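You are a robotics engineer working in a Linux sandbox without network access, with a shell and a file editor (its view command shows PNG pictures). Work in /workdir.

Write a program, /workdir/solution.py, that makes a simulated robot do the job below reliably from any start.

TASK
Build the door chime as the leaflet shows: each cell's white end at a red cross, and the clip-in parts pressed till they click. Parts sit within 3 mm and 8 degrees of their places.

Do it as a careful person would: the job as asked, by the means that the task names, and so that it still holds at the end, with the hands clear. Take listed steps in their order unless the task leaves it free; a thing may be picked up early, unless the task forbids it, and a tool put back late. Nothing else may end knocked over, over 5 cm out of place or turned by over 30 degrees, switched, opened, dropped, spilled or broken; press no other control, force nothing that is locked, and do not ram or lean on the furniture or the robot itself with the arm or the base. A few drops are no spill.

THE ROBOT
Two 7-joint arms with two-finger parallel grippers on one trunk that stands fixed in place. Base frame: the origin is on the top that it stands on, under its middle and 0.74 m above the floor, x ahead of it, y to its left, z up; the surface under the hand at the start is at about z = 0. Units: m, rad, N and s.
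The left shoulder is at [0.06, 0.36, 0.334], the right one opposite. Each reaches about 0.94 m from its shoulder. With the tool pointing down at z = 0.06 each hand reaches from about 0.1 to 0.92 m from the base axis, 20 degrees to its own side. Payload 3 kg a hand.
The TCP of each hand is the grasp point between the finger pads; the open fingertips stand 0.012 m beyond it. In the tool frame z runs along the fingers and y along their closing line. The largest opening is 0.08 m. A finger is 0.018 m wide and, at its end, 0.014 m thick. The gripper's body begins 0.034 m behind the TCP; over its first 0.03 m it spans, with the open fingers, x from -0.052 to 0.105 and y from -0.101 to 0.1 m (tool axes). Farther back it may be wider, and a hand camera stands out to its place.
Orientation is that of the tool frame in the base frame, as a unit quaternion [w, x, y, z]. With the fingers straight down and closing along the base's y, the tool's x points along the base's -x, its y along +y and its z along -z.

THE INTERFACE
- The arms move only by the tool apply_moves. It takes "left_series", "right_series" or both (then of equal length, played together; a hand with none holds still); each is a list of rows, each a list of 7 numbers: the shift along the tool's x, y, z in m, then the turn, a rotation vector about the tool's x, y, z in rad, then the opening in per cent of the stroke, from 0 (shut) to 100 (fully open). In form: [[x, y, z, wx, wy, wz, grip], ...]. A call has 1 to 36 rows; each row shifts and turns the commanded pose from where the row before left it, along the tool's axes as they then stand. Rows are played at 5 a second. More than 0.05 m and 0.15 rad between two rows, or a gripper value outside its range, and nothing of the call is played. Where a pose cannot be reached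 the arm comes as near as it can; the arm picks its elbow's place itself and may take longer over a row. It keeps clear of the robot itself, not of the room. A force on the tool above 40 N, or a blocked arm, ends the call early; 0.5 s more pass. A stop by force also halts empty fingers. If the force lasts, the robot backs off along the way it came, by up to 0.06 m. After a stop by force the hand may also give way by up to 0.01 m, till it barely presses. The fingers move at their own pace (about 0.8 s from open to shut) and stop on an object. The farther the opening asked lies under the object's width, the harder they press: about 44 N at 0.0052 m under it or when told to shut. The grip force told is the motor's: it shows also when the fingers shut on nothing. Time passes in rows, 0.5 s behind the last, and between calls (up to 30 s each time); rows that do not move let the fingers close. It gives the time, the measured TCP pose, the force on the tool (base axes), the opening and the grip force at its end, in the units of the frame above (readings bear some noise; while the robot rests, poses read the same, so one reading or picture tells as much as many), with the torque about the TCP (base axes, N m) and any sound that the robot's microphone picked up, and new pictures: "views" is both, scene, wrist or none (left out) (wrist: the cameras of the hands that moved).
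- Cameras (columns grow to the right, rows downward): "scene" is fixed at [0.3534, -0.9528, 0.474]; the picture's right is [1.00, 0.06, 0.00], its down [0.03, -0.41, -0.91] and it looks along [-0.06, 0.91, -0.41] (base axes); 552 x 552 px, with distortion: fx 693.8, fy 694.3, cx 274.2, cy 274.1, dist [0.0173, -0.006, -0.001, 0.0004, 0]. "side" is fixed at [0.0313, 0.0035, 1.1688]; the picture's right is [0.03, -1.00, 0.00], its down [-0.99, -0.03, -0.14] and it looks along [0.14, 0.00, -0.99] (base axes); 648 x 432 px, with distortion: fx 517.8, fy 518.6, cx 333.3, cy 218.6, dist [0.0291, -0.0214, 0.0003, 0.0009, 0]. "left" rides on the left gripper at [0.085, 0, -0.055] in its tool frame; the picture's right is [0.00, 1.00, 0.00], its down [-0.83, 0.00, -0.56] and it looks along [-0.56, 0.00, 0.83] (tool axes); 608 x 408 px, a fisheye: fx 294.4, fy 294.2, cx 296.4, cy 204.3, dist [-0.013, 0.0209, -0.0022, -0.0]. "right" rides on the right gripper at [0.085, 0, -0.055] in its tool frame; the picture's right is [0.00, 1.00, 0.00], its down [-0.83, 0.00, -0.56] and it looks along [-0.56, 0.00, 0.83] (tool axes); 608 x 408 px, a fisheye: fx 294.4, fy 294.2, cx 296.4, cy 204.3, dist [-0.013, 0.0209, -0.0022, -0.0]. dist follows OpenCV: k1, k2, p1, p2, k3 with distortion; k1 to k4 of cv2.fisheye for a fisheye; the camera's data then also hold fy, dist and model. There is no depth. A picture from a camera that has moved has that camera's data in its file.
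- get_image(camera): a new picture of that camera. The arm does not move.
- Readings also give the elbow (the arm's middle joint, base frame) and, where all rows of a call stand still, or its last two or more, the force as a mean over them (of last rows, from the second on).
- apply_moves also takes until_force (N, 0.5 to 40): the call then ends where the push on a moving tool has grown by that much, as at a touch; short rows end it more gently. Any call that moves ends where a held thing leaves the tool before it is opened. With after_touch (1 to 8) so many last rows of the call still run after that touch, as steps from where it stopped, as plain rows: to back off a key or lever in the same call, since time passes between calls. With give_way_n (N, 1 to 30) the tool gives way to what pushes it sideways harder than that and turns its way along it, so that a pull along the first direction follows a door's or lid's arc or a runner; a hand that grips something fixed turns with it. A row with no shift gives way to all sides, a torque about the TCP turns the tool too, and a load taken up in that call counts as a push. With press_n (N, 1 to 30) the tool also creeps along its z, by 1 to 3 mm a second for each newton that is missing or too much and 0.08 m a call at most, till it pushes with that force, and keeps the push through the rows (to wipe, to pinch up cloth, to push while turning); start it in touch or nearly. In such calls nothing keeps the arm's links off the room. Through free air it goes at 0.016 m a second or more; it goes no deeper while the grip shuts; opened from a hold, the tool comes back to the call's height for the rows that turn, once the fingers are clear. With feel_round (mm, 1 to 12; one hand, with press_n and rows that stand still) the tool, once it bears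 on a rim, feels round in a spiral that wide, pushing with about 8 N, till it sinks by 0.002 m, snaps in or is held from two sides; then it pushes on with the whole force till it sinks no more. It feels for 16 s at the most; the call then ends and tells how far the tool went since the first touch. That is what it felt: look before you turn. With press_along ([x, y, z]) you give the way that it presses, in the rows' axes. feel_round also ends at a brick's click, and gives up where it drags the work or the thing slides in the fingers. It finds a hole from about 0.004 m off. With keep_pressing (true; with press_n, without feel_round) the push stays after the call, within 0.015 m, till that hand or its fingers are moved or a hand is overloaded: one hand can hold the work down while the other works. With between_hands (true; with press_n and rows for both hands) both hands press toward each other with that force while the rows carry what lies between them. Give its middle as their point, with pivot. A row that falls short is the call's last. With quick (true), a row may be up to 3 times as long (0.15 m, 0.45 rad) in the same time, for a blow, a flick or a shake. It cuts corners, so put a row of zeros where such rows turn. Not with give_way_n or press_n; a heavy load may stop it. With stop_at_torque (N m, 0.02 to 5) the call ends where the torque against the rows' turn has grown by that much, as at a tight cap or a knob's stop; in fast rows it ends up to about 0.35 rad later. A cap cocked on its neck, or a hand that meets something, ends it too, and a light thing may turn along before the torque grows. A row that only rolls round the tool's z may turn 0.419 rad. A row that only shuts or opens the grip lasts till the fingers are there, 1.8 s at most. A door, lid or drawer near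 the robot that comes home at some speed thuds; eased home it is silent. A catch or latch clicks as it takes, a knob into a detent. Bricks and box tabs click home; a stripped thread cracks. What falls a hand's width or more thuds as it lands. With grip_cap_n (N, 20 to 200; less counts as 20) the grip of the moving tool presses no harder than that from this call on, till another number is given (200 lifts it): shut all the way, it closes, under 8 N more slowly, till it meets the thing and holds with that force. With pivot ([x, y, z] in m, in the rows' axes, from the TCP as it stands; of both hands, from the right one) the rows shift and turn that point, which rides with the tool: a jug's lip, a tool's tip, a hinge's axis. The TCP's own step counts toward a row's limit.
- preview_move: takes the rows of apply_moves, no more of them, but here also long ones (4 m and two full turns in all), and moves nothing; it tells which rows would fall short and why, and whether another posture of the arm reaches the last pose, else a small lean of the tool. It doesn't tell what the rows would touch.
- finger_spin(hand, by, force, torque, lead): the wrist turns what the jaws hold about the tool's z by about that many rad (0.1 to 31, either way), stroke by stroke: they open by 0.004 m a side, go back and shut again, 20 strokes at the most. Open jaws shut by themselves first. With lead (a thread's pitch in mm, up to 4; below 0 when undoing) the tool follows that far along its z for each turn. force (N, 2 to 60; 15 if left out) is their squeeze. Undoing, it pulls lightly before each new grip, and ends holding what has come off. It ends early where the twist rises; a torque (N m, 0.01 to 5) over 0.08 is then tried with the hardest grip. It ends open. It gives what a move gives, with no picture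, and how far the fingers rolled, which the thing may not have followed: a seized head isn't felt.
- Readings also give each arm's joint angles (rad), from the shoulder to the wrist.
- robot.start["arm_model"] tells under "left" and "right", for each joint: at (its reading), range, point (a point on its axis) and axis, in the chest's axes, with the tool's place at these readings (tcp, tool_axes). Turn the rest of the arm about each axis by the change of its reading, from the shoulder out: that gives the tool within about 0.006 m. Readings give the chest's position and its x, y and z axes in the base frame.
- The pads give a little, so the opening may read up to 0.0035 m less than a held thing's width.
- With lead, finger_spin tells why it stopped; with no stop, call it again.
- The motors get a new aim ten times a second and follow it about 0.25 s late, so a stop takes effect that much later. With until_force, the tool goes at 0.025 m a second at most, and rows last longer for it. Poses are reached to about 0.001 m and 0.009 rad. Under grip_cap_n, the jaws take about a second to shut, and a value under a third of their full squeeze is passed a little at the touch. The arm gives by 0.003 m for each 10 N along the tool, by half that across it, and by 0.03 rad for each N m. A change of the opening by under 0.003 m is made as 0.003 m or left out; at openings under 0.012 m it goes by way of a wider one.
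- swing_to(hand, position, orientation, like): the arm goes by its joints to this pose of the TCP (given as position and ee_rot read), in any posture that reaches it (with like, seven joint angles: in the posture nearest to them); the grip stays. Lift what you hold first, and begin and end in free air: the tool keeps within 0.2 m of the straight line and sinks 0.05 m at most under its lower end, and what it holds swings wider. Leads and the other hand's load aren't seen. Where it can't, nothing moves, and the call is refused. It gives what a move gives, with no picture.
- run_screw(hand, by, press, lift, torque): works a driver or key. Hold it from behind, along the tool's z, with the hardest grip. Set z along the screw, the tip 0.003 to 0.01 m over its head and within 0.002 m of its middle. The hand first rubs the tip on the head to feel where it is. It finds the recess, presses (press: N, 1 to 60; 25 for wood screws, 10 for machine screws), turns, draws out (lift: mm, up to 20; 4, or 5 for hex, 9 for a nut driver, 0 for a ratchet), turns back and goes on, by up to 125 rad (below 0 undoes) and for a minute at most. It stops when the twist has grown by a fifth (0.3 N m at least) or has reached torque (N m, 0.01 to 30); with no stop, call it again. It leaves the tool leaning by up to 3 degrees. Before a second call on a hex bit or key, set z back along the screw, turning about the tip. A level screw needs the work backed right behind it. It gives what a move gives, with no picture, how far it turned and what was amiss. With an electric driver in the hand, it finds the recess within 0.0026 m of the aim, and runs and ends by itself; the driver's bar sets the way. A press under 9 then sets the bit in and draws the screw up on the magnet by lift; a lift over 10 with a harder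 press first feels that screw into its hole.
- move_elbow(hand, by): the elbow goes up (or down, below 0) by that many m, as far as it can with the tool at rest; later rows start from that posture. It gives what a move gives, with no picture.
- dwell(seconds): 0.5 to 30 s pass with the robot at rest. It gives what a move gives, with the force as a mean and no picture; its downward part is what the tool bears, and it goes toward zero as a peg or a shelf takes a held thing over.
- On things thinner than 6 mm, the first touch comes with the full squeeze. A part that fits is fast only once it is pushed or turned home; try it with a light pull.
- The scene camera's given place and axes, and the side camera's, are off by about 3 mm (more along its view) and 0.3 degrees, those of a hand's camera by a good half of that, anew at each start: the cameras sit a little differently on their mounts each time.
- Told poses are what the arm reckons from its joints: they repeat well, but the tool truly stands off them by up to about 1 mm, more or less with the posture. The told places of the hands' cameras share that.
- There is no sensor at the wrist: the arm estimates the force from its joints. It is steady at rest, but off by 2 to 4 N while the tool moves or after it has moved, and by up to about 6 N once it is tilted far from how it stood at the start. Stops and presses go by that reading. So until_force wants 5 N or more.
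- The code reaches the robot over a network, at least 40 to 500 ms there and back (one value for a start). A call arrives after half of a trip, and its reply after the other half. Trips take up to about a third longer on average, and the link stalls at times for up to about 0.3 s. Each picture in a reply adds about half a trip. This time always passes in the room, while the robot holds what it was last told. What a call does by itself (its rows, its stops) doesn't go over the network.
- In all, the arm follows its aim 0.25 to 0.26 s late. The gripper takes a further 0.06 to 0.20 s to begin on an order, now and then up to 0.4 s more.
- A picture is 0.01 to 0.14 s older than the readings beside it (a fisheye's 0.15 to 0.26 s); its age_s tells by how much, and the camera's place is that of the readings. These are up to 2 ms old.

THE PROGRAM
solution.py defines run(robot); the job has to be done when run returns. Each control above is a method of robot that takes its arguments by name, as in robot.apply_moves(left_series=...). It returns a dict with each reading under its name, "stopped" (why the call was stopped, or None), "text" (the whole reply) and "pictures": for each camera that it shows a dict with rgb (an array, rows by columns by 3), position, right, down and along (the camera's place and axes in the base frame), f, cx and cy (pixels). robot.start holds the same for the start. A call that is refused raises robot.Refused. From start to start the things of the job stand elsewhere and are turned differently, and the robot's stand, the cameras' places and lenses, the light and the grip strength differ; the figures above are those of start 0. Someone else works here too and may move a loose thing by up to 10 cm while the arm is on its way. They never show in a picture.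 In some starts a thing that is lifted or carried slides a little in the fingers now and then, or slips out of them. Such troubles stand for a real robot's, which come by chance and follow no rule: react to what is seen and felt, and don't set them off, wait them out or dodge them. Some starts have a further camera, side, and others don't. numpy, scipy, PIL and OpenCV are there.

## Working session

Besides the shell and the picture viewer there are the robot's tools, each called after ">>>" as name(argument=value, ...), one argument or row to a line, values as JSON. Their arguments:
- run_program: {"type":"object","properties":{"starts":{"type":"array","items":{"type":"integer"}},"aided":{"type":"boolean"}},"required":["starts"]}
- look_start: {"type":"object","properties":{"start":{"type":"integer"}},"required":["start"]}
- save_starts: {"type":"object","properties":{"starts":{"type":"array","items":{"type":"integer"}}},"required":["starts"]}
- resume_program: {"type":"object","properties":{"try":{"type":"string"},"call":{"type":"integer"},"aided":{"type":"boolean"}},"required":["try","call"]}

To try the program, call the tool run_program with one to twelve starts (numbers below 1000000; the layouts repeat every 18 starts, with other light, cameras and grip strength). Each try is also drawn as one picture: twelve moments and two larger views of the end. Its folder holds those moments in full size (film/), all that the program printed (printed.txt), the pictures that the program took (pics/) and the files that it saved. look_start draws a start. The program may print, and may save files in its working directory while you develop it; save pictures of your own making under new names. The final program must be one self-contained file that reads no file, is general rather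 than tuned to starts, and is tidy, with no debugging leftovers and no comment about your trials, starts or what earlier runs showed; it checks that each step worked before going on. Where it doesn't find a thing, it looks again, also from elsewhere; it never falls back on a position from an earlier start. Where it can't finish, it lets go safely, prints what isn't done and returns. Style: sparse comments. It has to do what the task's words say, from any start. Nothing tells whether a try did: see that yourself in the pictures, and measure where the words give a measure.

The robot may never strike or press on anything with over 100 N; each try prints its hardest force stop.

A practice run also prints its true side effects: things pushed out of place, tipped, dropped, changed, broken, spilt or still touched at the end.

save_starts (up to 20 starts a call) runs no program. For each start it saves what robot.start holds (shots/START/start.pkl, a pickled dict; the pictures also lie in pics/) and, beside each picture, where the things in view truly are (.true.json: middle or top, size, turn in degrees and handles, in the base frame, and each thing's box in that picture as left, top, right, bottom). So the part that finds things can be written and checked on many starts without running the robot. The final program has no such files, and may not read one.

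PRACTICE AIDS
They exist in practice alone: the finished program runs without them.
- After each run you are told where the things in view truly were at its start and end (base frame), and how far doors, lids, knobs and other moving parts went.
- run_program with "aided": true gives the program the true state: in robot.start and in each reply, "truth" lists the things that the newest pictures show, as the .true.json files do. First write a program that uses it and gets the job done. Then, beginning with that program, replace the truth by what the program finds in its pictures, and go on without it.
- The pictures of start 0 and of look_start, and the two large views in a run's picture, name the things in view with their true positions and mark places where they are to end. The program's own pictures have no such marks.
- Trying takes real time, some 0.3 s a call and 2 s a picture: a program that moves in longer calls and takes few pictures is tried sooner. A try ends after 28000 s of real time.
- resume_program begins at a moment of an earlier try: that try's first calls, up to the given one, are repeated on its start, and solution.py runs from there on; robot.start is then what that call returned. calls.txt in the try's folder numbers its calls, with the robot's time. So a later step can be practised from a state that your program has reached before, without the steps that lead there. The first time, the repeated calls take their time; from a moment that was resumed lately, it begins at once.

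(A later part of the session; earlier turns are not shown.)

```bash
cd /workdir; cat src/j_work.py
```

```text
# ---------------------------------------------------------------- looking about

CLOSE = ((0.16, 0), (0.2, 25), (0.2, -20), (0.22, 50), (0.28, 0), (0.3, 30), (0.3, 55), (0.3, -20), (0.42, 20))
WIDE = ((0.3, 25), (0.3, 0), (0.3, 55), (0.42, 20), (0.45, 0), (0.4, -10))
OVERVIEW = ((0.57, 0.47, 0.46, 10), (0.28, 0.47, 0.41, 34), (0.28, 0.15, 0.41, 34), (0.57, 0.15, 0.46, 10))
NEARLY_STILL = (3 * MM, 3 * MM, 0.5 * MM, FIXED, FIXED, 0.02)


def aimed(point, distance, lean, yaw):
    """The tool's pose at which its camera looks at a point from that distance."""
    axes = yawed(yaw, rot(lean * DEG * EY) @ DOWN)
    return frame(point - axes @ (CAMERA[:3, 3] + distance * CAMERA[:3, 2]), axes)


def heading(tool):
    return np.arctan2(-tool[0, 1], tool[1, 1])


def levelled(kind, pose, like):
    """The pose, lying as flat and as high as the other one."""
    up = up_axis(like)
    axes = Rotation.align_vectors([like[:3, :3] @ up], [pose[:3, :3] @ up])[0].as_matrix() @ pose[:3, :3]
    return frame(np.r_[apply(pose, kind.centre)[:2], apply(like, kind.centre)[2]] - axes @ kind.centre, axes)


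class Scout(Bench):
    """Takes the cameras about and keeps the bench up to date."""

    def park(self, arm):
        if not arm.parked():
            arm.swing_clear(self.room(arm), [arm.parking])

    def allows(self, arm, tool):
        """Whether the robot would let the tool go to a pose close to its body, and above it."""
        self.park(self.other(arm))
        return all("no clear posture" not in arm.preview([shifted(tool, height * EZ)]) for height in (0, RISE))

    def go(self, arm, goal, rise=0.0):
        self.park(self.other(arm))
        return arm.travel(self.room(arm), goal, rise)

    def look(self, point, stances=CLOSE, unlike=(), arms=None):
        """A view of a point from one of the stances (distance, lean), from another side than the given views."""
        hand = hand_boxes(0.08)
        for (distance, lean), arm in itertools.product(stances, arms or self.arms_for(point)):
            room, away = self.room(arm, planning=True), point - arm.chain.base[:3, 3]
            handy = np.arctan2(away[1], away[0]) if arm.parked() else heading(arm.pose)
            for turn in np.radians([0, 30, -30, 60, -60, 90, -90, 135, -135, 180]):
                tool = aimed(point, distance, lean, handy + turn)
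                if (all(gap(tool, view.tool)[1] > 1.0 for view in unlike) and room.tool_gaps(tool[None], hand)[0] > 0.02
                        and entries(room, tool, 0.0, hand, easy=True)):
                    arm.opening = 0.08
                    return self.go(arm, tool)
        raise Trouble("no camera can be brought there")

    def overview(self, arm, shift):
        """Views of this arm's half of the table from high up."""
        views, side = [], np.sign(arm.chain.base[1, 3])
        for x, y, distance, lean in OVERVIEW:
            with contextlib.suppress(Trouble):
                views.append(self.go(arm, aimed(np.array([x, side * y, 0]) + shift, distance, lean, 0)))
        return views

    def survey(self):
        for arm in self.arms:
            arm.draw_back()
        taken = {arm: [] for arm in self.arms[::-1]}
        for shift in ((0, 0, 0), (-0.04, 0.12, 0), (-0.04, -0.12, 0)):
            for arm in taken:
                taken[arm] += self.overview(arm, shift)
            views = sum(taken.values(), [])
            self.plate, self.leaflet = (find_plate(views), find_leaflet(views)) if views else (None, None)
            if self.plate is not None and self.leaflet is not None:
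                break
        else:
            raise Trouble("the back plate or the leaflet is not to be seen")
        for arm in self.arms:
            self.tune(arm)
            for view in taken[arm]:
                view.mount = arm.mount
        leaflet = find_leaflet(views)
        self.leaflet = self.leaflet if leaflet is None else leaflet
        self.chart_table(views)

    def tune(self, arm):
        """Finds how the camera really sits on this hand."""
        views = []
        for _ in range(3):
            with contextlib.suppress(Trouble):
                views.append(self.look(self.plate[:3, 3], ((0.2, 0), (0.24, 15), (0.28, 0), (0.3, 30)), views, [arm]))
        if len(views) > 1:
            arm.mount, self.plate = calibrate(views, self.plate, self.scene()[1:])

    def follow_plate(self, view, without=None):
        """The plate lies loose on its mat, so it is measured anew."""
        for reaches, sigma in (((5, 3, 2), NEARLY_STILL), ((24, 12, 6, 3, 2), ON_TABLE)):
            pose, quality = fit([view], PLATE, self.plate, self.scene(without)[1:], sigma, reaches)
            note('plate', step_between(self.plate, pose), quality)
            if quality > 0.45:
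                self.plate = frame((*pose[:2, 3], PLATE_TOP), yawed(np.arctan2(pose[1, 0], pose[0, 0])))
                return
        raise Trouble("the back plate is not where it was")

    def search(self, kind, near):
        """Looks for a part: round where it was last seen, then at unknown small things, then all over the table."""
        ring = [near + 0.13 * np.array([np.cos(angle), np.sin(angle), 0]) for angle in YAWS[::4]]
        looks = [(near, WIDE), (near, CLOSE)] + [(place, WIDE) for place in ring]
        looks += [(boxes.centres[0] * [1, 1, 0], CLOSE) for boxes in self.clutter if boxes.halves.max() < 0.06 and self.clearances(boxes.centres)[0] > 0]
        looks += [(self.plate[:3, 3] + (x, y, 0), WIDE) for y in (0, 0.28, 0.52, -0.28, -0.52) for x in (-0.13, 0.08, 0.3)]
        views = []
        for place, stances in looks:
            with contextlib.suppress(Trouble):
                views.append(self.look(place, stances, views[-1:] if stances is CLOSE else ()))
                self.notice(views[-1:])
                self.notice_bars(views[-1:])
            if kind not in self.missing():
                return
        raise Trouble(f"no {kind.name} is to be seen")

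    def locate(self, view, part):
        """Measures a part that lies about where it was seen last; tells whether it is there."""
        kind = part.kind
        if kind in BARS:
            chart = Chart(part.pose @ frame(2 * kind.centre), 0.125, 0.25 * MM)
            pose, quality = find_bar([view], kind, chart, np.arange(-3, 3.1, 0.25), self.scene(part), np.abs(chart.offsets[..., 1]) < 0.016)
            found = quality > 0.3
        else:
            pose, quality = fit([view], kind.shape, part.pose, self.scene(part), part.sigma, (8, 4, 2))
            found = quality > 0.5
        note('locate', step_between(part.pose, pose), quality)
        if found:
            part.pose = pose
        return found

    def inspect(self, part):
        """Makes sure how a part lies, or forgets it."""
        views, place = [], part.centre
        while len(views) < 3 and not part.checked and part in self.loose:
            views.append(self.look(place, CLOSE[1:] if part.kind in BARS else CLOSE, views))
            if part.kind in BARS:
                part.checked = self.locate(views[-1], part)
                continue
            self.notice(views[-1:])
            sighting = self.recognise(views, part.kind.paint, place, part) if part in self.loose else None
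            note('inspect', part.kind.name, sighting and (sighting.kind.name, up_axis(sighting.pose), sighting.quality, sighting.match, sighting.lead, sighting.sigma is ASKEW))
            if sighting:
                part.kind, part.pose, part.sigma = sighting.kind, sighting.pose, sighting.sigma
                part.checked = len(views) == 3 or (sighting.lead > 0.04 and len(views) > (sighting.sigma is ASKEW))
        if part.checked:
            self.clutter = [boxes for boxes in self.clutter if boxes.distances(part.centre[None]).min() > 0]
        else:
            self.loose = [other for other in self.loose if other is not part]
            self.last_seen[part.kind] = place
            raise Trouble(f"the {part.kind.name} is not where it was")


# ---------------------------------------------------------------- the work

IN_FINGERS = (2 * MM, 0.5 * MM, FIXED, FIXED, FIXED, 0.004)
PUSHES = (15, 26, 37)
ON_RIM = 4.5 * MM
RETRIES = np.array([(0, 0, 0), (0, 0, 0), (1.3, 1.3, 0), (-1.3, -1.3, 0), (1.3, -1.3, 0), (-1.3, 1.3, 0)]) * MM


class Builder(Scout):
    """Picks, puts and presses."""

    def pick(self, arm, part, grip, exactly=False):
        arm.opening, planned = grip.opening, part.pose
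        self.last_aim = (arm, planned @ grip.pose)
        view = self.go(arm, planned @ grip.pose, RISE)
        part.checked = False
        if not self.locate(view, part) or np.dot(gap(planned, part.pose), (1, 0.04)) > 8 * MM:
            raise Trouble(f"the {part.kind.name} is not where it was")
        goal = part.pose @ grip.pose
        arm.lower(goal)
        note('at part', step_between(goal, arm.pose))
        if gap(arm.pose, goal)[0] > 2.5 * MM:
            raise Trouble(f"the fingers met something on their way to the {part.kind.name}")
        arm.opening = 0.0
        view = arm.glide([arm.pose], look=exactly)
        note('width', arm.width - grip.width)
        if not max(grip.width - 4 * MM, 0.5 * MM) < arm.width < grip.width + 1.5 * MM:
            arm.rise(RISE, grip.opening)
            raise Trouble(f"the fingers did not get the {part.kind.name}")
        self.loose.remove(part)
        arm.held, part.in_hand = part, inverse(grip.shut)
        if exactly:
            self.measure_hold(arm, view)
        arm.rise(RISE)

    def measure_hold(self, arm, view):
        """Measures where the part sits between the pads; tells how far that is from where it was taken to be."""
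        part = arm.held
        pose = view.tool @ part.in_hand
        if part.kind in BARS:
            beyond = bar_end(view, part.kind, pose)
            found, quality = shifted(pose, (beyond or 0.0) * view.tool[:3, 0]), float(beyond is not None)
        else:
            found, quality = fit([view], part.kind.shape, pose, self.scene(part), IN_FINGERS, (8, 4, 2), view.tool[:3, :3])
        note('hold', step_between(part.in_hand, inverse(view.tool) @ found), quality)
        if quality < 0.4:
            return np.inf
        part.in_hand = inverse(view.tool) @ found
        return gap(pose, found)[0]

    def let_go(self, arm, opening, look=False):
        part, arm.held = arm.held, None
        part.pose = arm.pose @ part.in_hand
        self.loose.append(part)
        return arm.rise(RISE, opening, look)

    def carry(self, arm, pose):
        """Brings the held part over a pose, and gives the view there."""
        self.last_aim = (arm, pose @ inverse(arm.held.in_hand))
        return self.go(arm, self.last_aim[1], RISE)

    def put(self, arm, pose, opening):
        part = arm.held
        self.carry(arm, pose)
        goal = pose @ inverse(part.in_hand)
        arm.lower(goal)
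        note('put', step_between(goal, arm.pose))
        if arm.pose[2, 3] - goal[2, 3] > 12 * MM:
            raise Trouble(f"the {part.kind.name} met something on its way down")
        as_planned = arm.pose[2, 3] - goal[2, 3] < 3 * MM
        self.let_go(arm, opening)
        part.pose, part.sigma, part.checked = levelled(part.kind, part.pose, pose), ON_TABLE, as_planned

    def push(self, arm, kind, home, forces=PUSHES):
        """Pushes down ever harder till the part clicks, is down, or proves to be on the rim.

        home: the tool's pose once all is in. Tells whether it clicked, and how far above home the tool is."""
        for force in forces:
            clicked = arm.lower(shifted(home, -force / 2500 * EZ), force, force / 2500 + 7 * MM)
            height = arm.pose[2, 3] - home[2, 3]
            note('push', force, step_between(home, arm.pose), clicked)
            if clicked or height > ON_RIM or height < (-3 if kind.clips else 1.2) * MM:
                break
        return clicked, height

    def insert(self, arm, move):
        """Takes the held part down into its seat; tells whether it is home."""
        part, kind = arm.held, arm.held.kind
        view = self.carry(arm, shifted(move.pose, kind.let_go * EZ))
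        for offset in RETRIES:
            if self.measure_hold(arm, view) > (0.5 + 0.5 * part.setbacks) * MM and kind not in BARS:
                raise Trouble(f"the {kind.name} has slid in the fingers")
            self.follow_plate(view)
            home = self.plate @ frame(offset) @ move.seat @ inverse(part.in_hand)
            if kind.let_go:
                arm.lower(shifted(home, kind.let_go * EZ), 7, 6 * MM)
                note('bar down', step_between(home, arm.pose))
                if arm.pose[2, 3] - home[2, 3] < kind.let_go + 2.5 * MM:
                    return False
            else:
                clicked, height = self.push(arm, kind, home, PUSHES[:1] if move.seat[2, 2] < 0.999 else PUSHES)
                if clicked or height < ON_RIM:
                    return clicked or (not kind.clips and abs(height) < 1.2 * MM)
            view = arm.rise(0.02, look=True)
        raise Trouble(f"the {kind.name} does not go into its place")

    def press(self, kind, seat):
        """Presses a part with shut fingers; tells whether it is home."""
        tools = [seat @ frame((kind.top + FINGERTIP) * EZ, yawed(yaw, DOWN)) for yaw in YAWS[::3]]
        options = [(arm, tool) for arm in self.arms_for(self.plate[:3, 3]) for tool in sorted(tools, key=lambda tool: gap(arm.pose, self.plate @ tool)[1])]
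        for arm, tool in options:
            room, touch = self.room(arm, planning=True), shifted(self.plate @ tool, 3 * MM * EZ)
            if room.tool_gaps(touch[None], hand_boxes(0.0))[0] > 0.5 * MM and entries(room, touch, 0.03, hand_boxes(0.0)):
                arm.opening = 0.0
                self.follow_plate(self.go(arm, touch, 0.03))
                clicked, height = self.push(arm, kind, self.plate @ tool)
                arm.rise(RISE)
                return clicked or abs(height) < 2.5 * MM
        raise Trouble(f"no hand gets to the top of the {kind.name}")

    def settle(self, part, place, home=False):
        """Counts a part that stands in its seat as fitted, once it is pressed home."""
        seat = min((place @ twin for twin in part.kind.twins), key=lambda seat: gap(self.plate @ seat, part.pose)[1])
        self.loose.remove(part)
        self.seated.append((part.kind, seat))
        try:
            if not home and not self.press(part.kind, seat):
                raise Trouble(f"the {part.kind.name} is not home")
        except Trouble:
            self.seated.pop()
            self.loose.append(part)
            part.sigma, part.checked = ASKEW, False
            raise

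    def in_seat(self, part, place):
        pose = self.plate @ place
        return np.linalg.norm(part.centre - apply(pose, part.kind.centre)) < 3 * MM and turn_between(part.kind, pose, part.pose) < 8 * DEG

    def set_down(self, arm):
        """Puts what the hand holds on the table; if that can't be done well, as gently as it can."""
        part, opening = arm.held, min(arm.width + 0.012, 0.08)
        now = arm.pose @ part.in_hand
        places = Planner(self, part).puts(arm, arm.pose, inverse(part.in_hand), opening, up_axis(now))
        for pose in itertools.chain([part.pose] * (part.sigma is ON_TABLE), itertools.islice(places, 0, 30, 12)):
            with contextlib.suppress(Trouble):
                return self.put(arm, pose, opening)
            if not self.still_holds(arm):
                return None
            arm.back_off(self.room(arm), RISE)
        spot = self.spots(self.room(arm), now[:3, 3])[0]
        with contextlib.suppress(Trouble):
            low = arm.boxes()[1].carried(arm.pose[None]).lowest().min()
            self.go(arm, shifted(arm.pose, (spot - now[:3, 3]) * [1, 1, 0] + (3 * MM - low) * EZ), RISE)
        arm.lower(shifted(arm.pose, -arm.boxes()[1].carried(arm.pose[None]).lowest().min() * EZ))
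        return self.let_go(arm, opening)

    def still_holds(self, arm):
        if arm.held and arm.width < (0.1 if arm.held.kind in BARS else 5) * MM:
            self.last_seen[arm.held.kind], arm.held = arm.pose[:3, 3] * [1, 1, 0], None
        return arm.held is not None

    def free_hands(self):
        """After a trouble: gets each hand off whatever it touches, and empties it."""
        for arm in self.arms:
            if not arm.parked() or arm.held:
                arm.play([arm.pose])
                self.still_holds(arm)
                if arm.pose[2, 3] < 0.09:
                    arm.rise(RISE)
                if self.still_holds(arm):
                    part = arm.held
                    self.set_down(arm)
                    part.checked = False

    def make_room(self, part, place):
        """Takes another part that lies close to that place out of the way."""
        for other in sorted(self.loose, key=lambda other: other.distance(place)):
            if other is not part and other.kind not in BARS and other.distance(place) < 0.1:
                self.inspect(other)
                planner = Planner(self, other)
                planner.spots = [spot for spot in planner.spots if np.linalg.norm(spot - place) > 0.16]
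                move = planner.aside()
                if move:
                    self.pick(move.arm, other, move.grip)
                    return self.put(move.arm, move.pose, move.grip.opening)
        raise Trouble(f"no way to bring the {part.kind.name} to its place")

    def choose(self, kind, place):
        """The handiest part of that kind, or one that may have been taken for another; failing that, it searches."""
        def candidates():
            return [part for part in self.loose if part.kind is kind or (part.kind.paint == kind.paint and not part.checked)]
        if not candidates() or (kind in self.missing() and kind in self.last_seen):
            self.search(kind, self.last_seen.pop(kind, self.plate[:3, 3]))
        return min(candidates(), key=lambda part: (
            part.kind is not kind, not self.in_seat(part, place), part.setbacks // 3, not part.checked,
            min(arm.strain(part.centre) + 0.3 * arm.parked() for arm in self.arms)))

    def advance(self, kind, place, shunned):
        """Makes one move toward a step of the leaflet; tells whether the step is done."""
        part = self.choose(kind, place)
        part.setbacks += 1
        self.inspect(part)
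        if part.kind is not kind:
            return False
        if self.in_seat(part, place):
            self.settle(part, place)
            return True
        for avoided, easy in [(shunned, True), (shunned, False), ((), False)][:2 + bool(shunned)]:
            planner = Planner(self, part, avoided, easy)
            move = planner.toward(place)
            if move:
                break
        else:
            self.make_room(part, part.centre if planner.last_moves else (self.plate @ place)[:3, 3])
            return False
        note('move', kind.name, move.arm.side, part.centre, up_axis(part.pose), '->', move.pose[:3, 3], up_axis(move.pose), move.seat is not None)
        self.pick(move.arm, part, move.grip, exactly=move.seat is not None)
        if move.seat is None:
            self.put(move.arm, move.pose, move.grip.opening)
        else:
            home = self.insert(move.arm, move)
            self.let_go(move.arm, move.grip.width + 4 * MM)
            self.settle(part, place, home)
        part.setbacks -= 1
        return move.seat is not None

    def install(self, kind, place):
        shunned, troubles = [], 0
        for _ in range(24):
            self.last_aim = None
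            try:
                if self.advance(kind, place, shunned):
                    return
            except Trouble as trouble:
                print(f"{trouble}; trying again")
                troubles += 1
                if troubles > 8:
                    raise
                shunned += [self.last_aim] if self.last_aim else []
                with contextlib.suppress(Trouble):
                    self.free_hands()
                    if self.last_aim and kind not in self.missing():
                        self.notice([self.look(self.last_aim[1][:3, 3] * [1, 1, 0], WIDE)], anything=True)
        raise Trouble(f"the {kind.name} does not get to its place")

    def withdraw(self):
        with contextlib.suppress(Trouble):
            self.free_hands()
        for arm in self.arms:
            with contextlib.suppress(Trouble):
                self.park(arm)


def run(robot):
    builder = Builder(robot)
    try:
        builder.survey()
        for kind, place in STEPS:
            builder.install(kind, place)
        print("The door chime is built.")
    except Trouble as trouble:
        left = ", ".join(kind.name for kind, _ in STEPS[len(builder.seated):])
        print(f"Stopped, as {trouble}. Not fitted: {left}.")
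    builder.withdraw()
```

```bash
cd /workdir; cat src/a_geom.py src/b_models.py
```

```text
"""Builds the door chime: finds each part with the hand cameras, stands it up and presses it into its place."""
import collections
import contextlib
import functools
import itertools

import cv2
import numpy as np
from scipy.spatial.transform import Rotation

MM = 0.001
DEG = np.pi / 180
EX, EY, EZ = np.eye(3)


# ---------------------------------------------------------------- geometry

def rot(vector):
    return Rotation.from_rotvec(vector).as_matrix()


def frame(place=(0, 0, 0), axes=None):
    pose = np.eye(4)
    pose[:3, 3] = place
    if axes is not None:
        pose[:3, :3] = axes
    return pose


def inverse(pose):
    return frame(-pose[:3, :3].T @ pose[:3, 3], pose[:3, :3].T)


def apply(pose, points):
    return np.asarray(points) @ pose[:3, :3].T + pose[:3, 3]


def shifted(pose, by):
    return frame(by) @ pose


def nudged(pose, step):
    """The pose after a shift (step[:3]) and a turn about its own origin (step[3:]), both in outer axes."""
    return frame(pose[:3, 3] + step[:3], rot(step[3:]) @ pose[:3, :3])


def step_between(start, end):
    turn = Rotation.from_matrix(end[:3, :3] @ start[:3, :3].T).as_rotvec()
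    return np.r_[end[:3, 3] - start[:3, 3], turn]


def gap(start, end):
    step = step_between(start, end)
    return np.linalg.norm(step[:3]), np.linalg.norm(step[3:])


def yawed(yaw, axes=np.eye(3)):
    return rot(yaw * EZ) @ axes


def unit(vectors):
    return vectors / (np.linalg.norm(vectors, axis=-1, keepdims=True) + 1e-12)


class Prism:
    """A convex outline drawn out along one axis; sizes in mm. The outline's axes follow that axis cyclically."""

    def __init__(self, outline, axis, span, paint, traced=True, solid=True):
        outline = np.array(outline, float)
        count = len(outline)
        ends = [np.roll(np.c_[np.full(count, end), outline], axis, 1) for end in span]
        self.corners = np.vstack(ends) * MM
        this, after = np.arange(count), (np.arange(count) + 1) % count
        self.edges = self.corners[np.r_[np.c_[this, after], np.c_[this, after] + count, np.c_[this, this + count]]]
        along = np.eye(3)[axis]
        normals = np.vstack([unit(np.cross(self.corners[after] - self.corners[this], along)), along, along])
        on_plane = self.corners[np.r_[this, 0, count]]
        normals *= np.sign(np.sum(normals * (on_plane - self.corners.mean(0)), 1))[:, None]
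        self.planes = np.c_[normals, np.sum(normals * on_plane, 1)]
        self.paint, self.traced, self.solid = paint, traced, solid


def block(x, y, z, paint, **options):
    return Prism([(x[0], y[0]), (x[1], y[0]), (x[1], y[1]), (x[0], y[1])], 2, z, paint, **options)


def rod(axis, middle, radius, span, paint, sides=20, **options):
    angles = (np.arange(sides) + 0.5) * 2 * np.pi / sides
    outline = np.c_[np.cos(angles), np.sin(angles)] * radius * 2 / (1 + np.cos(np.pi / sides)) + middle
    return Prism(outline, axis, span, paint, **options)


def about(half, middle=0.0):
    return middle - half, middle + half


class Shape:
    """A rigid thing made of prisms."""

    def __init__(self, prisms):
        self.prisms = prisms
        sizes = [len(prism.planes) for prism in prisms]
        self.first, self.owner = np.cumsum([0] + sizes[:-1]), np.repeat(np.arange(len(prisms)), sizes)
        self.planes = np.vstack([prism.planes for prism in prisms])
        self.paint = np.repeat([PAINTS.index(prism.paint) for prism in prisms], sizes)
        self.corners = np.vstack([prism.corners for prism in prisms])
        self.bounds = np.array([(prism.corners.min(0), prism.corners.max(0)) for prism in prisms if prism.solid])
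        self.middle = (self.corners.min(0) + self.corners.max(0)) / 2
        self.radius = np.linalg.norm(self.corners - self.middle, axis=1).max()

    def edge_points(self, spacing):
        """Points on the traced edges, and the edges' directions there."""
        edges = np.vstack([prism.edges for prism in self.prisms if prism.traced])
        runs = edges[:, 1] - edges[:, 0]
        counts = np.round(np.linalg.norm(runs, axis=1) / spacing + 0.2).astype(int)
        which = np.repeat(np.arange(len(edges)), counts)
        share = (np.arange(len(which)) - np.repeat(np.cumsum(counts) - counts, counts) + 0.5) / counts[which]
        return edges[which, 0] + runs[which] * share[:, None], unit(runs[which])

    def cast(self, origin, rays):
        """How far each ray goes till it meets the shape, and the face that it meets."""
        depth, face = np.full(len(rays), np.inf), np.zeros(len(rays), int)
        near = np.flatnonzero(np.linalg.norm(np.cross(rays, self.middle - origin), axis=1) < self.radius)
        for chunk in np.array_split(near, len(near) // 2000 + 1):
            slope = rays[chunk] @ self.planes[:, :3].T + 1e-12
            reach = (self.planes[:, 3] - self.planes[:, :3] @ origin) / slope
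            entering = np.where(slope < 0, reach, -np.inf)
            enter = np.maximum.reduceat(entering, self.first, axis=1)
            leave = np.minimum.reduceat(np.where(slope > 0, reach, np.inf), self.first, axis=1)
            enter = np.where((enter < leave) & (enter > 0), enter, np.inf)
            depth[chunk] = enter.min(1)
            face[chunk] = np.where(self.owner == enter.argmin(1)[:, None], entering, -np.inf).argmax(1)
        return depth, face


# ---------------------------------------------------------------- the kit and the hand (sizes in mm)

# Each paint as seen on a top face and on a side face, with the picture balanced on the table's wood.
COLOURS = {
    "unknown": ((128, 128, 128), (128, 128, 128)), "wood": ((170, 130, 80), (95, 68, 34)),
    "mat": ((45, 85, 65), (28, 50, 35)), "white": ((225, 215, 192), (135, 116, 90)),
    "grey": ((86, 88, 90), (42, 32, 25)), "black": ((34, 31, 32), (27, 18, 7)),
    "red": ((188, 58, 24), (102, 26, 3)), "green": ((37, 123, 54), (21, 62, 11)),
    "yellow": ((222, 172, 26), (146, 102, 3)), "blue": ((27, 83, 163), (24, 45, 82)),
    "copper": ((185, 84, 17), (118, 48, 3)), "brass": ((200, 150, 25), (120, 75, 12)),
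    "steel": ((175, 165, 160), (108, 78, 34)),
}
PAINTS = list(COLOURS)
UNKNOWN, WOOD, MAT, WHITE, GREY = range(5)
SHADES = np.array(list(COLOURS.values()), float)
CAMERA = frame((0.085, 0, -0.055), rot(-34.3 * DEG * EY) @ rot(90 * DEG * EZ))
FINGERTIP = 12.3 * MM
BEVEL = 0.2 * MM
PLATE_TOP = 7 * MM
RACK_FLOOR, TRAY_FLOOR = 6 * MM, 4 * MM


def pocket(u, v, half_u, half_v, rim=6.0, lined=True):
    prisms = []
    for side in (1, -1):
        profile = [(0, 0), (2.8, 0), (2.8, rim), (1.5, rim), (0, rim - 1.5)]
        prisms.append(Prism([(v + side * (half_v + out), z) for out, z in profile], 0, about(half_u + 2.8, u), "white"))
        prisms.append(Prism([(z, u + side * (half_u + out)) for out, z in profile], 1, about(half_v + 2.8, v), "white"))
    return prisms + lined * [block(about(half_u, u), about(half_v, v), (0, rim - 1.5), "grey", solid=False)]


def plate_shape():
    arc = [(112 + 8 * np.cos(angle), 84 + 8 * np.sin(angle)) for angle in np.radians([0, 30, 60, 90])]
    half = arc + [(-x, y) for x, y in arc[::-1]]
    prisms = [Prism(half + [(-x, -y) for x, y in half], 2, (-5, 0), "white"),
              block(about(142), about(107), (-7, -5), "mat", traced=False, solid=False),
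              block(about(7, 83), about(4.6), (0, 27), "white"), block(about(4, 83), about(2.5), (27, 36), "white")]
    for u, v, half_u, half_v in [(-79, 0, 12, 30), (-27, 0, 12, 30), (19, 0, 7, 24), (0, 77, 31, 10), (0, -77, 42, 10)]:
        prisms += pocket(u, v, half_u + 0.3, half_v + 0.3)
    for side in (1, -1):
        prisms += pocket(side * 46.9, 50, 8.3, 9.3) + pocket(side * 55.2, -50, 8.3, 9.3) + pocket(83, side * 21, 25.5, 13.3, 9.0, False)
        prisms += [block(about(3, side * u), about(5, v), (0, 18), "white") for u, v in ((89, 50), (104, -50))]
        prisms += [block(about(0.5, 83 + end), about(5, side * 21), (8, 18), "steel", traced=False) for end in (26.4, -26.4)]
        for u, half_u, half_v, paint in ((15, 6.9, 1.8, "red"), (15, 1.8, 6.9, "red"), (-15, 6, 1.8, "black")):
            prisms.append(block(about(half_u, 83 + side * u), about(half_v, side * 21), (0, 0.05), paint, solid=False))
    return Shape(prisms)


def hand_shape(opening):
    """The hand with some margin, as it hides things from its own camera."""
    half = opening / 2 / MM
    prisms = [block(about(27), about(104), (-110, -32), "unknown")]
    for side in (1, -1):
        prisms.append(block(about(10.5), (side * (half - 1), side * (half + 15)), (-6.5, 14), "unknown"))
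        shank = [(side * (half + y), z) for y, z in ((2, -5), (16, 2), (29, -24), (29, -34), (8, -34))]
        prisms.append(Prism(shank, 0, about(12), "unknown"))
    return Shape(prisms)


class Kind:
    """A sort of part. Its origin is the middle of its underside as it sits in the chime.

    body: the half sizes of the box in which the fingers take it; rests: the axes that may point up, the likeliest
    first; seat_grip: the closing axis and the height of the grasp point for putting it in; let_go: how far above
    its seat it is released."""

    def __init__(self, name, prisms, paint, body, rests, seat_grip, reversible=True, clips=True, let_go=0.0):
        self.name, self.shape, self.paint, self.clips = name, Shape(prisms), PAINTS.index(paint), clips
        self.body = np.array(body) * MM
        self.centre = self.body[2] * EZ
        self.rests, self.seat_axis, self.seat_height = rests, seat_grip[0], seat_grip[1] * MM
        self.let_go = let_go * MM
        self.top = max(high[2] for low, high in self.shape.bounds if low[1] < 14 * MM and high[1] > -14 * MM)
        self.twins = [np.eye(4)] + reversible * [frame(axes=yawed(np.pi))]

    def resting(self, up, yaw, place, floor=0.0):
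        """Its pose with that axis up and its centre over the place."""
        along = EX if abs(up[0]) < 0.5 else EY
        axes = yawed(yaw, np.array([along, np.cross(up, along), up]))
        height = floor + self.centre @ up - (self.shape.corners @ up).min()
        return frame(np.r_[place[:2], height] - axes @ self.centre, axes)


def resonator(name, half):
    prisms = [block(about(half), about(10), (0, 34), "grey"), rod(1, (22, 0), 7.5, about(10.05), "black", solid=False)]
    return Kind(name, prisms, "grey", (half, 10, 17), (EY, EZ, EX, -EZ), (1, 26))


def tone_bar(name, half, paint):
    return Kind(name, [block(about(half), about(1.5), (0, 26), paint)], paint, (half, 1.5, 13), (EZ, EY), (1, 30), clips=False, let_go=6)


COIL = Kind("coil", [block(about(12), about(30), (0, 6.6), "black"), rod(1, (20, 0), 11.4, about(22), "copper"),
                     block(about(11.8), (22, 26), (6.6, 32.5), "black"), block(about(11.8), (-26, -22), (6.6, 32.5), "black"),
                     rod(1, (20, 0), 2.3, about(42), "steel", 8, traced=False)],
            "copper", (12, 26, 16.25), (EX, EZ, -EZ), (0, 24))
TERMINAL = Kind("terminal block", [block(about(7), about(24), (0, 20), "green")]
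                + [rod(2, (0, y), 3.7, (20, 22), "steel", 10, traced=False) for y in (-15, 0, 15)],
                "green", (7, 24, 11), (EX, EZ, -EZ, EY), (0, 20.5))
CELL = Kind("cell", [rod(0, (0, 13), 13, (-24.6, 11.5), "blue", 24), rod(0, (0, 13), 13, (11.5, 24.3), "white", 24)],
            "blue", (25, 13, 13), (EZ, EX, -EX), (0, 32), reversible=False, clips=False)
STRAP = Kind("strap", [block(about(9), (side * 2.8, side * 32), (0, 12), "yellow") for side in (1, -1)]
             + [block((side * 4.3, side * 9), about(2.8), (0, 12), "yellow") for side in (1, -1)]
             + [block(about(4.3), about(2.8), (0.1, 11.9), "black", solid=False)],
             "yellow", (9, 32, 6), (EZ, EX, EY), (0, 14.5))
MOUNT = Kind("bar mount", [block(about(8), about(9), (0, 11), "red")]
             + [Prism([(side * y, z) for y, z in ((1.75, 11), (9, 11), (9, 23), (3.75, 23), (1.75, 21))], 0, about(8), "red")
                for side in (1, -1)],
             "red", (8, 9, 11.5), (EX, EZ, EY, -EZ), (0, 21))
SHORT_RESONATOR, LONG_RESONATOR = resonator("short resonator", 31), resonator("long resonator", 42)
SHORT_BAR, LONG_BAR = tone_bar("short tone bar", 85, "steel"), tone_bar("long tone bar", 100, "brass")
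BARS = (SHORT_BAR, LONG_BAR)
PLATE = plate_shape()
LEAFLET = Shape([Prism([(0, 0), (193, 0), (145, 265)], 0, about(210), "unknown")])

# The leaflet's steps in order: the part, its place on the plate and its turn there.
STEPS = [(kind, frame(np.array(place) * MM, yawed(turn))) for kind, place, turn in [
    (COIL, (-79, 0, 0), 0), (COIL, (-27, 0, 0), 0), (TERMINAL, (19, 0, 0), 0),
    (CELL, (83, 21, 0), 0), (CELL, (83, -21, 0), np.pi), (STRAP, (83, 0, 27), 0),
    (LONG_RESONATOR, (0, -77, 0), 0), (SHORT_RESONATOR, (0, 77, 0), 0),
    (MOUNT, (55.2, -50, 0), 0), (MOUNT, (-55.2, -50, 0), 0), (MOUNT, (46.9, 50, 0), 0), (MOUNT, (-46.9, 50, 0), 0),
    (LONG_BAR, (0, -50, 11), 0), (SHORT_BAR, (0, 50, 11), 0)]]
KIT = collections.Counter(kind for kind, _ in STEPS)
```

```bash
cd /workdir; cat src/c_view.py src/c_wfind.py
```

```text
# ---------------------------------------------------------------- pictures

FIXED = 1e-6


def tone(colours):
    """Log colour with the brightness played down, so that shade counts less than paint."""
    logs = np.log(np.maximum(colours, 0) + 14)
    return logs - 0.55 * logs.mean(-1, keepdims=True)


def paint_cost(colours, paint):
    """How unlike the paint the colours are, allowing for any shade from a bright top to a dim side."""
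    top, side = tone(SHADES[paint, 0]), tone(SHADES[paint, 1])
    away, run = tone(colours) - top, side - top
    share = np.clip(np.sum(away * run, -1) / (np.sum(run ** 2, -1) + 1e-9), -0.4, 1.4)
    return np.where(paint == UNKNOWN, 0.3, np.linalg.norm(away - share[..., None] * run, axis=-1))


@functools.cache
def paint_table():
    """The likeliest paint for each colour, in steps of four."""
    colours = np.indices((64, 64, 64)).transpose(1, 2, 3, 0) * 4 + 1.5
    return np.argmin([paint_cost(colours, paint) for paint in range(len(PAINTS))], 0).astype(np.uint8)


def balanced(image):
    red, green, blue = np.log(image[::4, ::4].reshape(-1, 3) + 1).T
    wood = (green > 3.8) & (np.abs(red - green - 0.27) < 0.2) & (np.abs(green - blue - 0.5) < 0.25)
    if wood.sum() < 200:
        return image
    return image * (SHADES[WOOD, 0] / np.median(image[::4, ::4].reshape(-1, 3)[wood], 0)).astype(np.float32)


class View:
    """One picture from a hand's fisheye camera."""

    def __init__(self, picture, tool, opening, mount):
        self.image = balanced(picture["rgb"].astype(np.float32))
        self.focal = np.array([picture["f"], picture["fy"]])
        self.centre = np.array([picture["cx"], picture["cy"]])
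        self.dist = np.array(picture["dist"], float)
        self.tool, self.hand, self.mount = tool, hand_shape(opening), mount

    @property
    def pose(self):
        return self.tool @ self.mount

    def paints(self):
        """The paint that each pixel seems to have."""
        colours = np.clip(cv2.GaussianBlur(self.image, (0, 0), 0.8), 0, 255).astype(int) // 4
        return paint_table()[colours[..., 0], colours[..., 1], colours[..., 2]]

    def wood(self):
        red, green, blue = np.log(cv2.GaussianBlur(self.image, (0, 0), 0.8) + 1).transpose(2, 0, 1)
        wood = (np.abs(red - green - 0.29) < 0.14) & (np.abs(green - blue + 0.4 * green - 2.5) < 0.21)
        return cv2.morphologyEx(wood.astype(np.float32), cv2.MORPH_OPEN, np.ones((5, 5), np.uint8))

    def expected(self, scene):
        """The paint that the scene would show at each pixel."""
        height, width = self.image.shape[:2]
        pixels = np.stack(np.meshgrid(np.arange(1, width, 4) + 0.5, np.arange(1, height, 4) + 0.5), -1)
        paints = self.render(self.rays(pixels.reshape(-1, 2)), scene)[1].reshape(pixels.shape[:2]) * self.covers(pixels)
        return cv2.resize(paints.astype(np.uint8), (width, height), interpolation=cv2.INTER_NEAREST)

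    def bend(self, angle):
        return angle * np.polyval(np.r_[self.dist[::-1], 1], angle ** 2)

    def project(self, points):
        local = apply(inverse(self.pose), points)
        radius = np.linalg.norm(local[..., :2], axis=-1) + 1e-12
        scale = self.bend(np.arctan2(radius, local[..., 2])) / radius
        return self.centre + self.focal * local[..., :2] * scale[..., None]

    def rays(self, pixels):
        flat = (pixels - self.centre) / self.focal
        radius = np.linalg.norm(flat, axis=-1) + 1e-12
        angle = radius.copy()
        for _ in range(4):
            angle -= self.bend(angle) - radius
        return np.concatenate([flat * (np.sin(angle) / radius)[..., None], np.cos(angle)[..., None]], -1) @ self.pose[:3, :3].T

    def covers(self, pixels, border=3):
        size = np.array(self.image.shape[1::-1])
        return (np.all((pixels > border) & (pixels < size - 1 - border), -1)
                & (np.linalg.norm((pixels - self.centre) / self.focal, axis=-1) < 1.0))

    def sample(self, pixels, image=None):
        grid = pixels.astype(np.float32).reshape(len(pixels), -1, 2)
        colours = cv2.remap(self.image if image is None else image, grid, None, cv2.INTER_CUBIC, borderMode=cv2.BORDER_REPLICATE)
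        return colours.reshape(*pixels.shape[:-1], -1)

    def render(self, rays, scene):
        """Depth, paint and colour of what each ray meets: the table, the hand, or one of the scene's (shape, pose)."""
        origin = self.pose[:3, 3]
        depth = origin[2] / np.maximum(-rays[:, 2], 1e-6)
        paint, rise = np.where(depth < 1.0, WOOD, UNKNOWN), np.ones(len(rays))
        for shape, pose in scene + [(self.hand, self.tool)]:
            reach, face = shape.cast(apply(inverse(pose), origin), rays @ pose[:3, :3])
            nearer = reach < depth + 8 * MM * (paint == WOOD)
            depth[nearer], paint[nearer], rise[nearer] = reach[nearer], shape.paint[face[nearer]], shape.planes[face[nearer], :3] @ pose[2, :3]
        return depth, paint, shaded(paint, rise)

    def render_over(self, rays, shape, pose, behind):
        """Draws one more shape into a rendering; also tells which rays meet it."""
        depth, paint, colour = behind
        reach, face = shape.cast(apply(inverse(pose), self.pose[:3, 3]), rays @ pose[:3, :3])
        met = reach < depth + np.where(paint == UNKNOWN, 0, 4 * MM)
        own = shaded(shape.paint[face], shape.planes[face, :3] @ pose[2, :3])
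        return np.where(met, reach, np.inf), np.where(met, shape.paint[face], paint), np.where(met[:, None], own, colour), met


def shaded(paint, rise):
    return SHADES[paint, 1] + (SHADES[paint, 0] - SHADES[paint, 1]) * np.clip(rise, 0, 1)[:, None]


class Outline:
    """The edges of a shape that a view should show, and where the picture has them."""

    def __init__(self, view, shape, pose, others, spacing=4.0):
        self.view = view
        origin = view.pose[:3, 3]
        pixel = np.linalg.norm(apply(pose, shape.middle) - origin) / view.focal[0]
        points, runs = shape.edge_points(spacing * pixel)
        keep = view.covers(view.project(apply(pose, points)), 6)
        points, runs = points[keep], runs[keep]
        rays = apply(pose, points) - origin
        across = unit(np.cross(runs @ pose[:3, :3].T, rays))
        behind = view.render(unit(rays), others)
        sides = [view.render_over(unit(rays + across * side * 2e-5), shape, pose, behind) for side in (1, -1)]
        (depth_a, paint_a, colour_a, met_a), (depth_b, paint_b, colour_b, met_b) = sides
        points = points + across @ pose[:3, :3] * BEVEL * (1.0 * met_a - met_b)[:, None]
        contrast = tone(colour_a) - tone(colour_b)
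        keep = np.abs(np.minimum(depth_a, depth_b) - np.linalg.norm(rays, axis=1)) < 1.2 * MM
        keep &= (np.linalg.norm(contrast, axis=1) > 0.2) & (paint_a != UNKNOWN) & (paint_b != UNKNOWN)
        self.points, self.fold, self.contrast = points[keep], (paint_a == paint_b)[keep], unit(contrast[keep])
        self.own_side, self.own_paint = met_a[keep], np.where(met_a, paint_a, paint_b)[keep]
        here = apply(pose, self.points)
        run = unit(view.project(here + runs[keep] @ pose[:3, :3].T * 1e-4) - view.project(here))
        self.normals = run[:, ::-1] * [1, -1]
        self.normals *= np.sign(np.sum(self.normals * (view.project(here + across[keep] * 1e-4) - view.project(here)), 1))[:, None]

    def search(self, pose, reach):
        """Looks along each normal, up to reach pixels, for the strongest step of the expected kind."""
        start = self.view.project(apply(pose, self.points))
        self.found, self.strength = start, np.zeros(len(start))
        if not len(start):
            return
        offsets = np.arange(-reach - 2.5, reach + 2.6, 0.5)
        line = start[:, None] + self.normals[:, None] * offsets[:, None]
        run = self.normals[:, None, ::-1] * [1, -1]
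        colours = sum(self.view.sample(line + run * side) for side in (-1, 0, 1)) / 3
        inside = np.where(self.own_side[:, None, None], colours[:, 8:], colours[:, :-8])
        offsets, colours = offsets[4:-4], colours[:, 2:-2]
        change = tone(colours[:, 4:]) - tone(colours[:, :-4])
        likeness = np.clip(np.einsum("nkc,nc->nk", unit(change), self.contrast) * 2, 0, 1)
        likeness *= np.clip(2 - paint_cost(inside, self.own_paint[:, None]) / 0.35, 0, 1)
        light = 130 * (np.maximum(colours, 0) / 130) ** 1.5
        slope = np.linalg.norm(light[:, 4:] - light[:, :-4], axis=2)
        middle = slope[:, 1:-1]
        peak = (middle >= slope[:, :-2]) & (middle > slope[:, 2:])
        worth = peak * np.sqrt(middle * np.linalg.norm(change, axis=2)[:, 1:-1]) * likeness[:, 1:-1]
        best = np.argmax(worth * np.exp(-0.5 * (offsets[1:-1] / reach) ** 2), 1)
        rows = np.arange(len(best))
        before, top, after = (slope[rows, best + k] for k in range(3))
        offset = offsets[best + 1] + 0.25 * (after - before) / np.maximum(2 * top - before - after, 1e-6) * (worth[rows, best] > 0)
        self.found = start + self.normals * offset[:, None]
        self.strength = np.clip((worth[rows, best] - 0.4) / 1.6, 0, 1) * np.where(self.fold, 0.5, 1)

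    def misfit(self, pose):
        return np.sum((self.view.project(apply(pose, self.points)) - self.found) * self.normals, 1)


def robust_step(misfits, count, weights, scale, pull, sigma):
    """One Gauss-Newton step for misfits(step) in pixels; pull +- sigma is what the step should be otherwise."""
    now = misfits(np.zeros(count))
    slopes = np.stack([(misfits(step) - now) / 1e-5 for step in np.eye(count) * 1e-5], 1)
    step = np.zeros(count)
    for _ in range(4):
        weight = weights / (1 + ((now + slopes @ step) / scale) ** 2) ** 2 / scale ** 2
        normal = slopes.T @ (slopes * weight[:, None]) + np.diag(sigma ** -2.0)
        step = np.linalg.solve(normal, pull / sigma ** 2 - slopes.T @ (weight * now))
    return step


def fit(views, shape, pose, others, sigma, reaches=(6, 3, 2), axes=np.eye(3)):
    """Refines a pose on the pictures' edges. sigma: how far it may shift along and turn about the given axes.

    Returns the pose, and the share of the expected edges that the pictures show."""
    start, basis, sigma = pose, np.kron(np.eye(2), axes), np.array(sigma, float)
    for reach in reaches:
        outlines = [Outline(view, shape, pose, others) for view in views]
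        for _ in range(2):
            for outline in outlines:
                outline.search(pose, reach)
            weights = np.concatenate([outline.strength for outline in outlines])
            if len(weights) < 8:
                return pose, 0.0

            def misfits(step):
                return np.concatenate([outline.misfit(nudged(pose, basis @ step)) for outline in outlines])
            pull = basis.T @ step_between(pose, start)
            pose = nudged(pose, basis @ robust_step(misfits, 6, weights, reach / 2, pull, sigma))
    plain = ~np.concatenate([outline.fold for outline in outlines])
    shown = (np.abs(misfits(np.zeros(6))) < 1) * np.minimum(2 * weights, 1)
    return pose, float(shown[plain].sum() / max(plain.sum(), 8))


def calibrate(views, plate, others):
    """Fits the camera's place on its hand, and the plate's place and turn, to views of the plate from several sides."""
    mount, moved = views[0].mount, np.zeros(9)
    sigma = np.array([5 * MM, 5 * MM, FIXED, FIXED, FIXED, 0.05] + 3 * [2 * MM])

    def misfits(step):
        for view in views:
            view.mount = shifted(mount, (moved + step)[6:])
        return np.concatenate([outline.misfit(nudged(plate, (moved + step)[:6])) for outline in outlines])

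    for reach in (8, 5, 3, 2):
        outlines = [Outline(view, PLATE, nudged(plate, moved[:6]), others, 8.0) for view in views]
        for outline in outlines:
            outline.search(nudged(plate, moved[:6]), reach)
        moved = moved + robust_step(misfits, 9, np.concatenate([outline.strength for outline in outlines]), reach / 2, -moved, sigma)
        misfits(np.zeros(9))
    return views[0].mount, nudged(plate, moved[:6])


def bar_end(view, kind, pose):
    """How far along the tool's x a held bar's end lies beyond where the pose has it; None if no end shows."""
    ends = apply(inverse(view.tool) @ pose, np.outer((1, -1), kind.body[0] * EX) + 2 * kind.centre)
    offsets = np.arange(-14, 14, 0.1) * MM
    points = ends[ends[:, 0].argmax()] + offsets[:, None, None] * EX + np.outer((-0.5, 0, 0.5), EY) * MM
    tones = tone(view.sample(view.project(apply(view.tool, points))).mean(1))
    change = np.linalg.norm(tones[6:] - tones[:-6], axis=1)
    first = np.argmax(change > max(0.3 * change.max(), 0.1))
    return offsets[first + 3 + change[first:first + 6].argmax()] if change.max() > 0.1 and first else None


# ---------------------------------------------------------------- finding things

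ON_TABLE = (8 * MM, 8 * MM, FIXED, FIXED, FIXED, 0.2)
ASKEW = (8 * MM, 8 * MM, 6 * MM, 0.3, 0.3, 0.3)


def blobs(view, kind, expected):
    """How far off, and where, a view has patches of a part's paint that are not expected there."""
    accounted = cv2.dilate(np.isin(expected, (UNKNOWN, kind.paint)).astype(np.uint8), np.ones((5, 5), np.uint8))
    mask = cv2.morphologyEx(((view.paints == kind.paint) & (accounted == 0)).astype(np.uint8), cv2.MORPH_OPEN, np.ones((3, 3), np.uint8))
    _, _, stats, centres = cv2.connectedComponentsWithStats(mask)
    places = []
    for area, ray in zip(stats[1:, cv2.CC_STAT_AREA], view.rays(centres[1:])):
        distance = (view.pose[2, 3] - 0.015) / max(-ray[2], 1e-3)
        faces = 4 * kind.body.prod() / kind.body
        if distance < 0.65 and 0.25 * faces.min() < area * (distance / view.focal[0]) ** 2 < 2.5 * faces.sum():
            places.append((distance, view.pose[:3, 3] + ray * distance))
    return places


class Patch:
    """A square of a view around a place, against which poses of a part are scored."""
    SIZE = 64

    def __init__(self, view, kind, place, others):
        self.view, self.kind = view, kind
        sight = place - view.pose[:3, 3]
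        across = unit(np.cross(sight, view.pose[:3, 1]))
        self.steps = np.array([across, np.cross(unit(sight), across)]) * (2.6 * kind.shape.radius + 0.016) / self.SIZE
        self.rays = unit(sight + (np.indices((self.SIZE, self.SIZE)).reshape(2, -1).T - self.SIZE / 2) @ self.steps)
        self.behind = view.render(self.rays, others)
        pixels = view.project(view.pose[:3, 3] + self.rays)
        colours = view.sample(pixels)
        self.seen = view.covers(pixels) & (self.behind[1] != UNKNOWN)
        cost = paint_cost(colours, self.behind[1])
        plain = self.seen & (cost < 0.12)
        light = np.median(colours[plain].sum(1) / self.behind[2][plain].sum(1)) if plain.sum() > 200 else 1.0
        self.tones = tone(colours / np.clip(light, 0.6, 1.3))
        self.background = np.minimum(cost, 0.4)

    def gains(self, colour):
        """For each pixel, how much better that colour explains it than what lies behind the part."""
        return self.seen * (self.background - np.minimum(np.linalg.norm(self.tones - tone(colour), axis=-1), 0.45) + 0.1)

    def gain(self, pose):
        """The summed gain of the part in that pose, and the area that it covers (square m)."""
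        _, _, colour, met = self.view.render_over(self.rays, self.kind.shape, pose, self.behind)
        return np.array([self.gains(colour)[met].sum(), self.seen[met].sum()]) * np.sum(self.steps[0] ** 2)

    def slide(self, poses):
        """Shifts each pose level to where it explains the most; returns the gains and the shifted poses."""
        shape, origin, size = self.kind.shape, self.view.pose[:3, 3], self.SIZE
        paints, rises = np.repeat(np.unique(shape.paint), 3), np.tile([0, 0.5, 1], len(np.unique(shape.paint)))
        spectra = np.fft.rfft2(self.gains(shaded(paints, rises)[:, None]).reshape(-1, size, size))
        shifts = (np.indices((size, size)).reshape(2, -1).T + size // 2) % size - size // 2
        found = []
        for pose in poses:
            depth, face = shape.cast(apply(inverse(pose), origin), self.rays @ pose[:3, :3])
            rise = np.round(2 * np.clip(shape.planes[face, :3] @ pose[2, :3], 0, 1)) / 2
            masks = np.isfinite(depth) & (shape.paint[face] == paints[:, None]) & (rise == rises[:, None])
            gains = np.fft.irfft2((spectra * np.fft.rfft2(masks.reshape(-1, size, size)).conj()).sum(0)).ravel()
            best = np.argmax(np.where(np.linalg.norm(shifts, axis=1) < size / 4, gains, -np.inf))
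            sight = apply(pose, self.kind.centre) - origin
            moved = sight + shifts[best] @ self.steps
            found.append((gains[best], shifted(pose, moved * sight[2] / moved[2] - sight)))
        return found


class Sighting:
    """A fitted pose of a part. worth: colour evidence; quality: share of edges found; lead: its lead over other poses."""

    def __init__(self, kind, pose, patches, others, sigma, reaches=(5, 3, 2)):
        self.kind, self.sigma = kind, sigma
        self.pose, self.quality = fit([patch.view for patch in patches], kind.shape, pose, others, sigma, reaches)
        gain, area = sum(patch.gain(self.pose) for patch in patches)
        self.match, self.worth, self.lead = gain / max(area, 1e-9), gain * (1 + self.quality), 1.0

    def good(self):
        return self.quality > 0.5 and self.match > (0.05 if self.quality > 0.7 else 0.12)


def turn_between(kind, first, second):
    """The least turn between two poses of a part, leaving out what its symmetry hides."""
    if kind is CELL:
        return np.arccos(np.clip(first[:3, 0] @ second[:3, 0], -1, 1))
    if kind in (STRAP, SHORT_BAR, LONG_BAR):
        return np.arccos(np.clip(np.abs(np.sum(first[:3, :3] * second[:3, :3], 0)).min(), 0, 1))
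    return min(gap(first @ twin, second)[1] for twin in kind.twins)


def identify(views, kind, place, others, floor=0.0, sigma=ON_TABLE, rests=None):
    """Tries every way in which the part can lie at that place; the last view leads."""
    patches = [Patch(view, kind, place, others) for view in views]
    guesses = []
    for up in rests or kind.rests:
        found = patches[-1].slide([kind.resting(up, yaw, place, floor) for yaw in np.arange(0, 360, 10) * DEG])
        gains = np.array([gain for gain, _ in found])
        guesses += [found[peak] for peak in np.flatnonzero((gains >= np.roll(gains, 1)) & (gains > np.roll(gains, -1)))]
    guesses.sort(key=lambda guess: -guess[0])
    sightings = []
    for gain, pose in guesses:
        if len(sightings) < 8 and gain > 0.6 * guesses[0][0] and all(turn_between(kind, pose, s.pose) > 0.3 for s in sightings):
            sightings.append(Sighting(kind, pose, patches, others, sigma))
    if not sightings:
        return None
    best = max(sightings, key=lambda sighting: sighting.worth)
    rivals = [sighting.worth for sighting in sightings if turn_between(kind, sighting.pose, best.pose) > 0.5]
    best.lead = 1 - max(rivals, default=0) / max(best.worth, 1e-9)
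    return best
```

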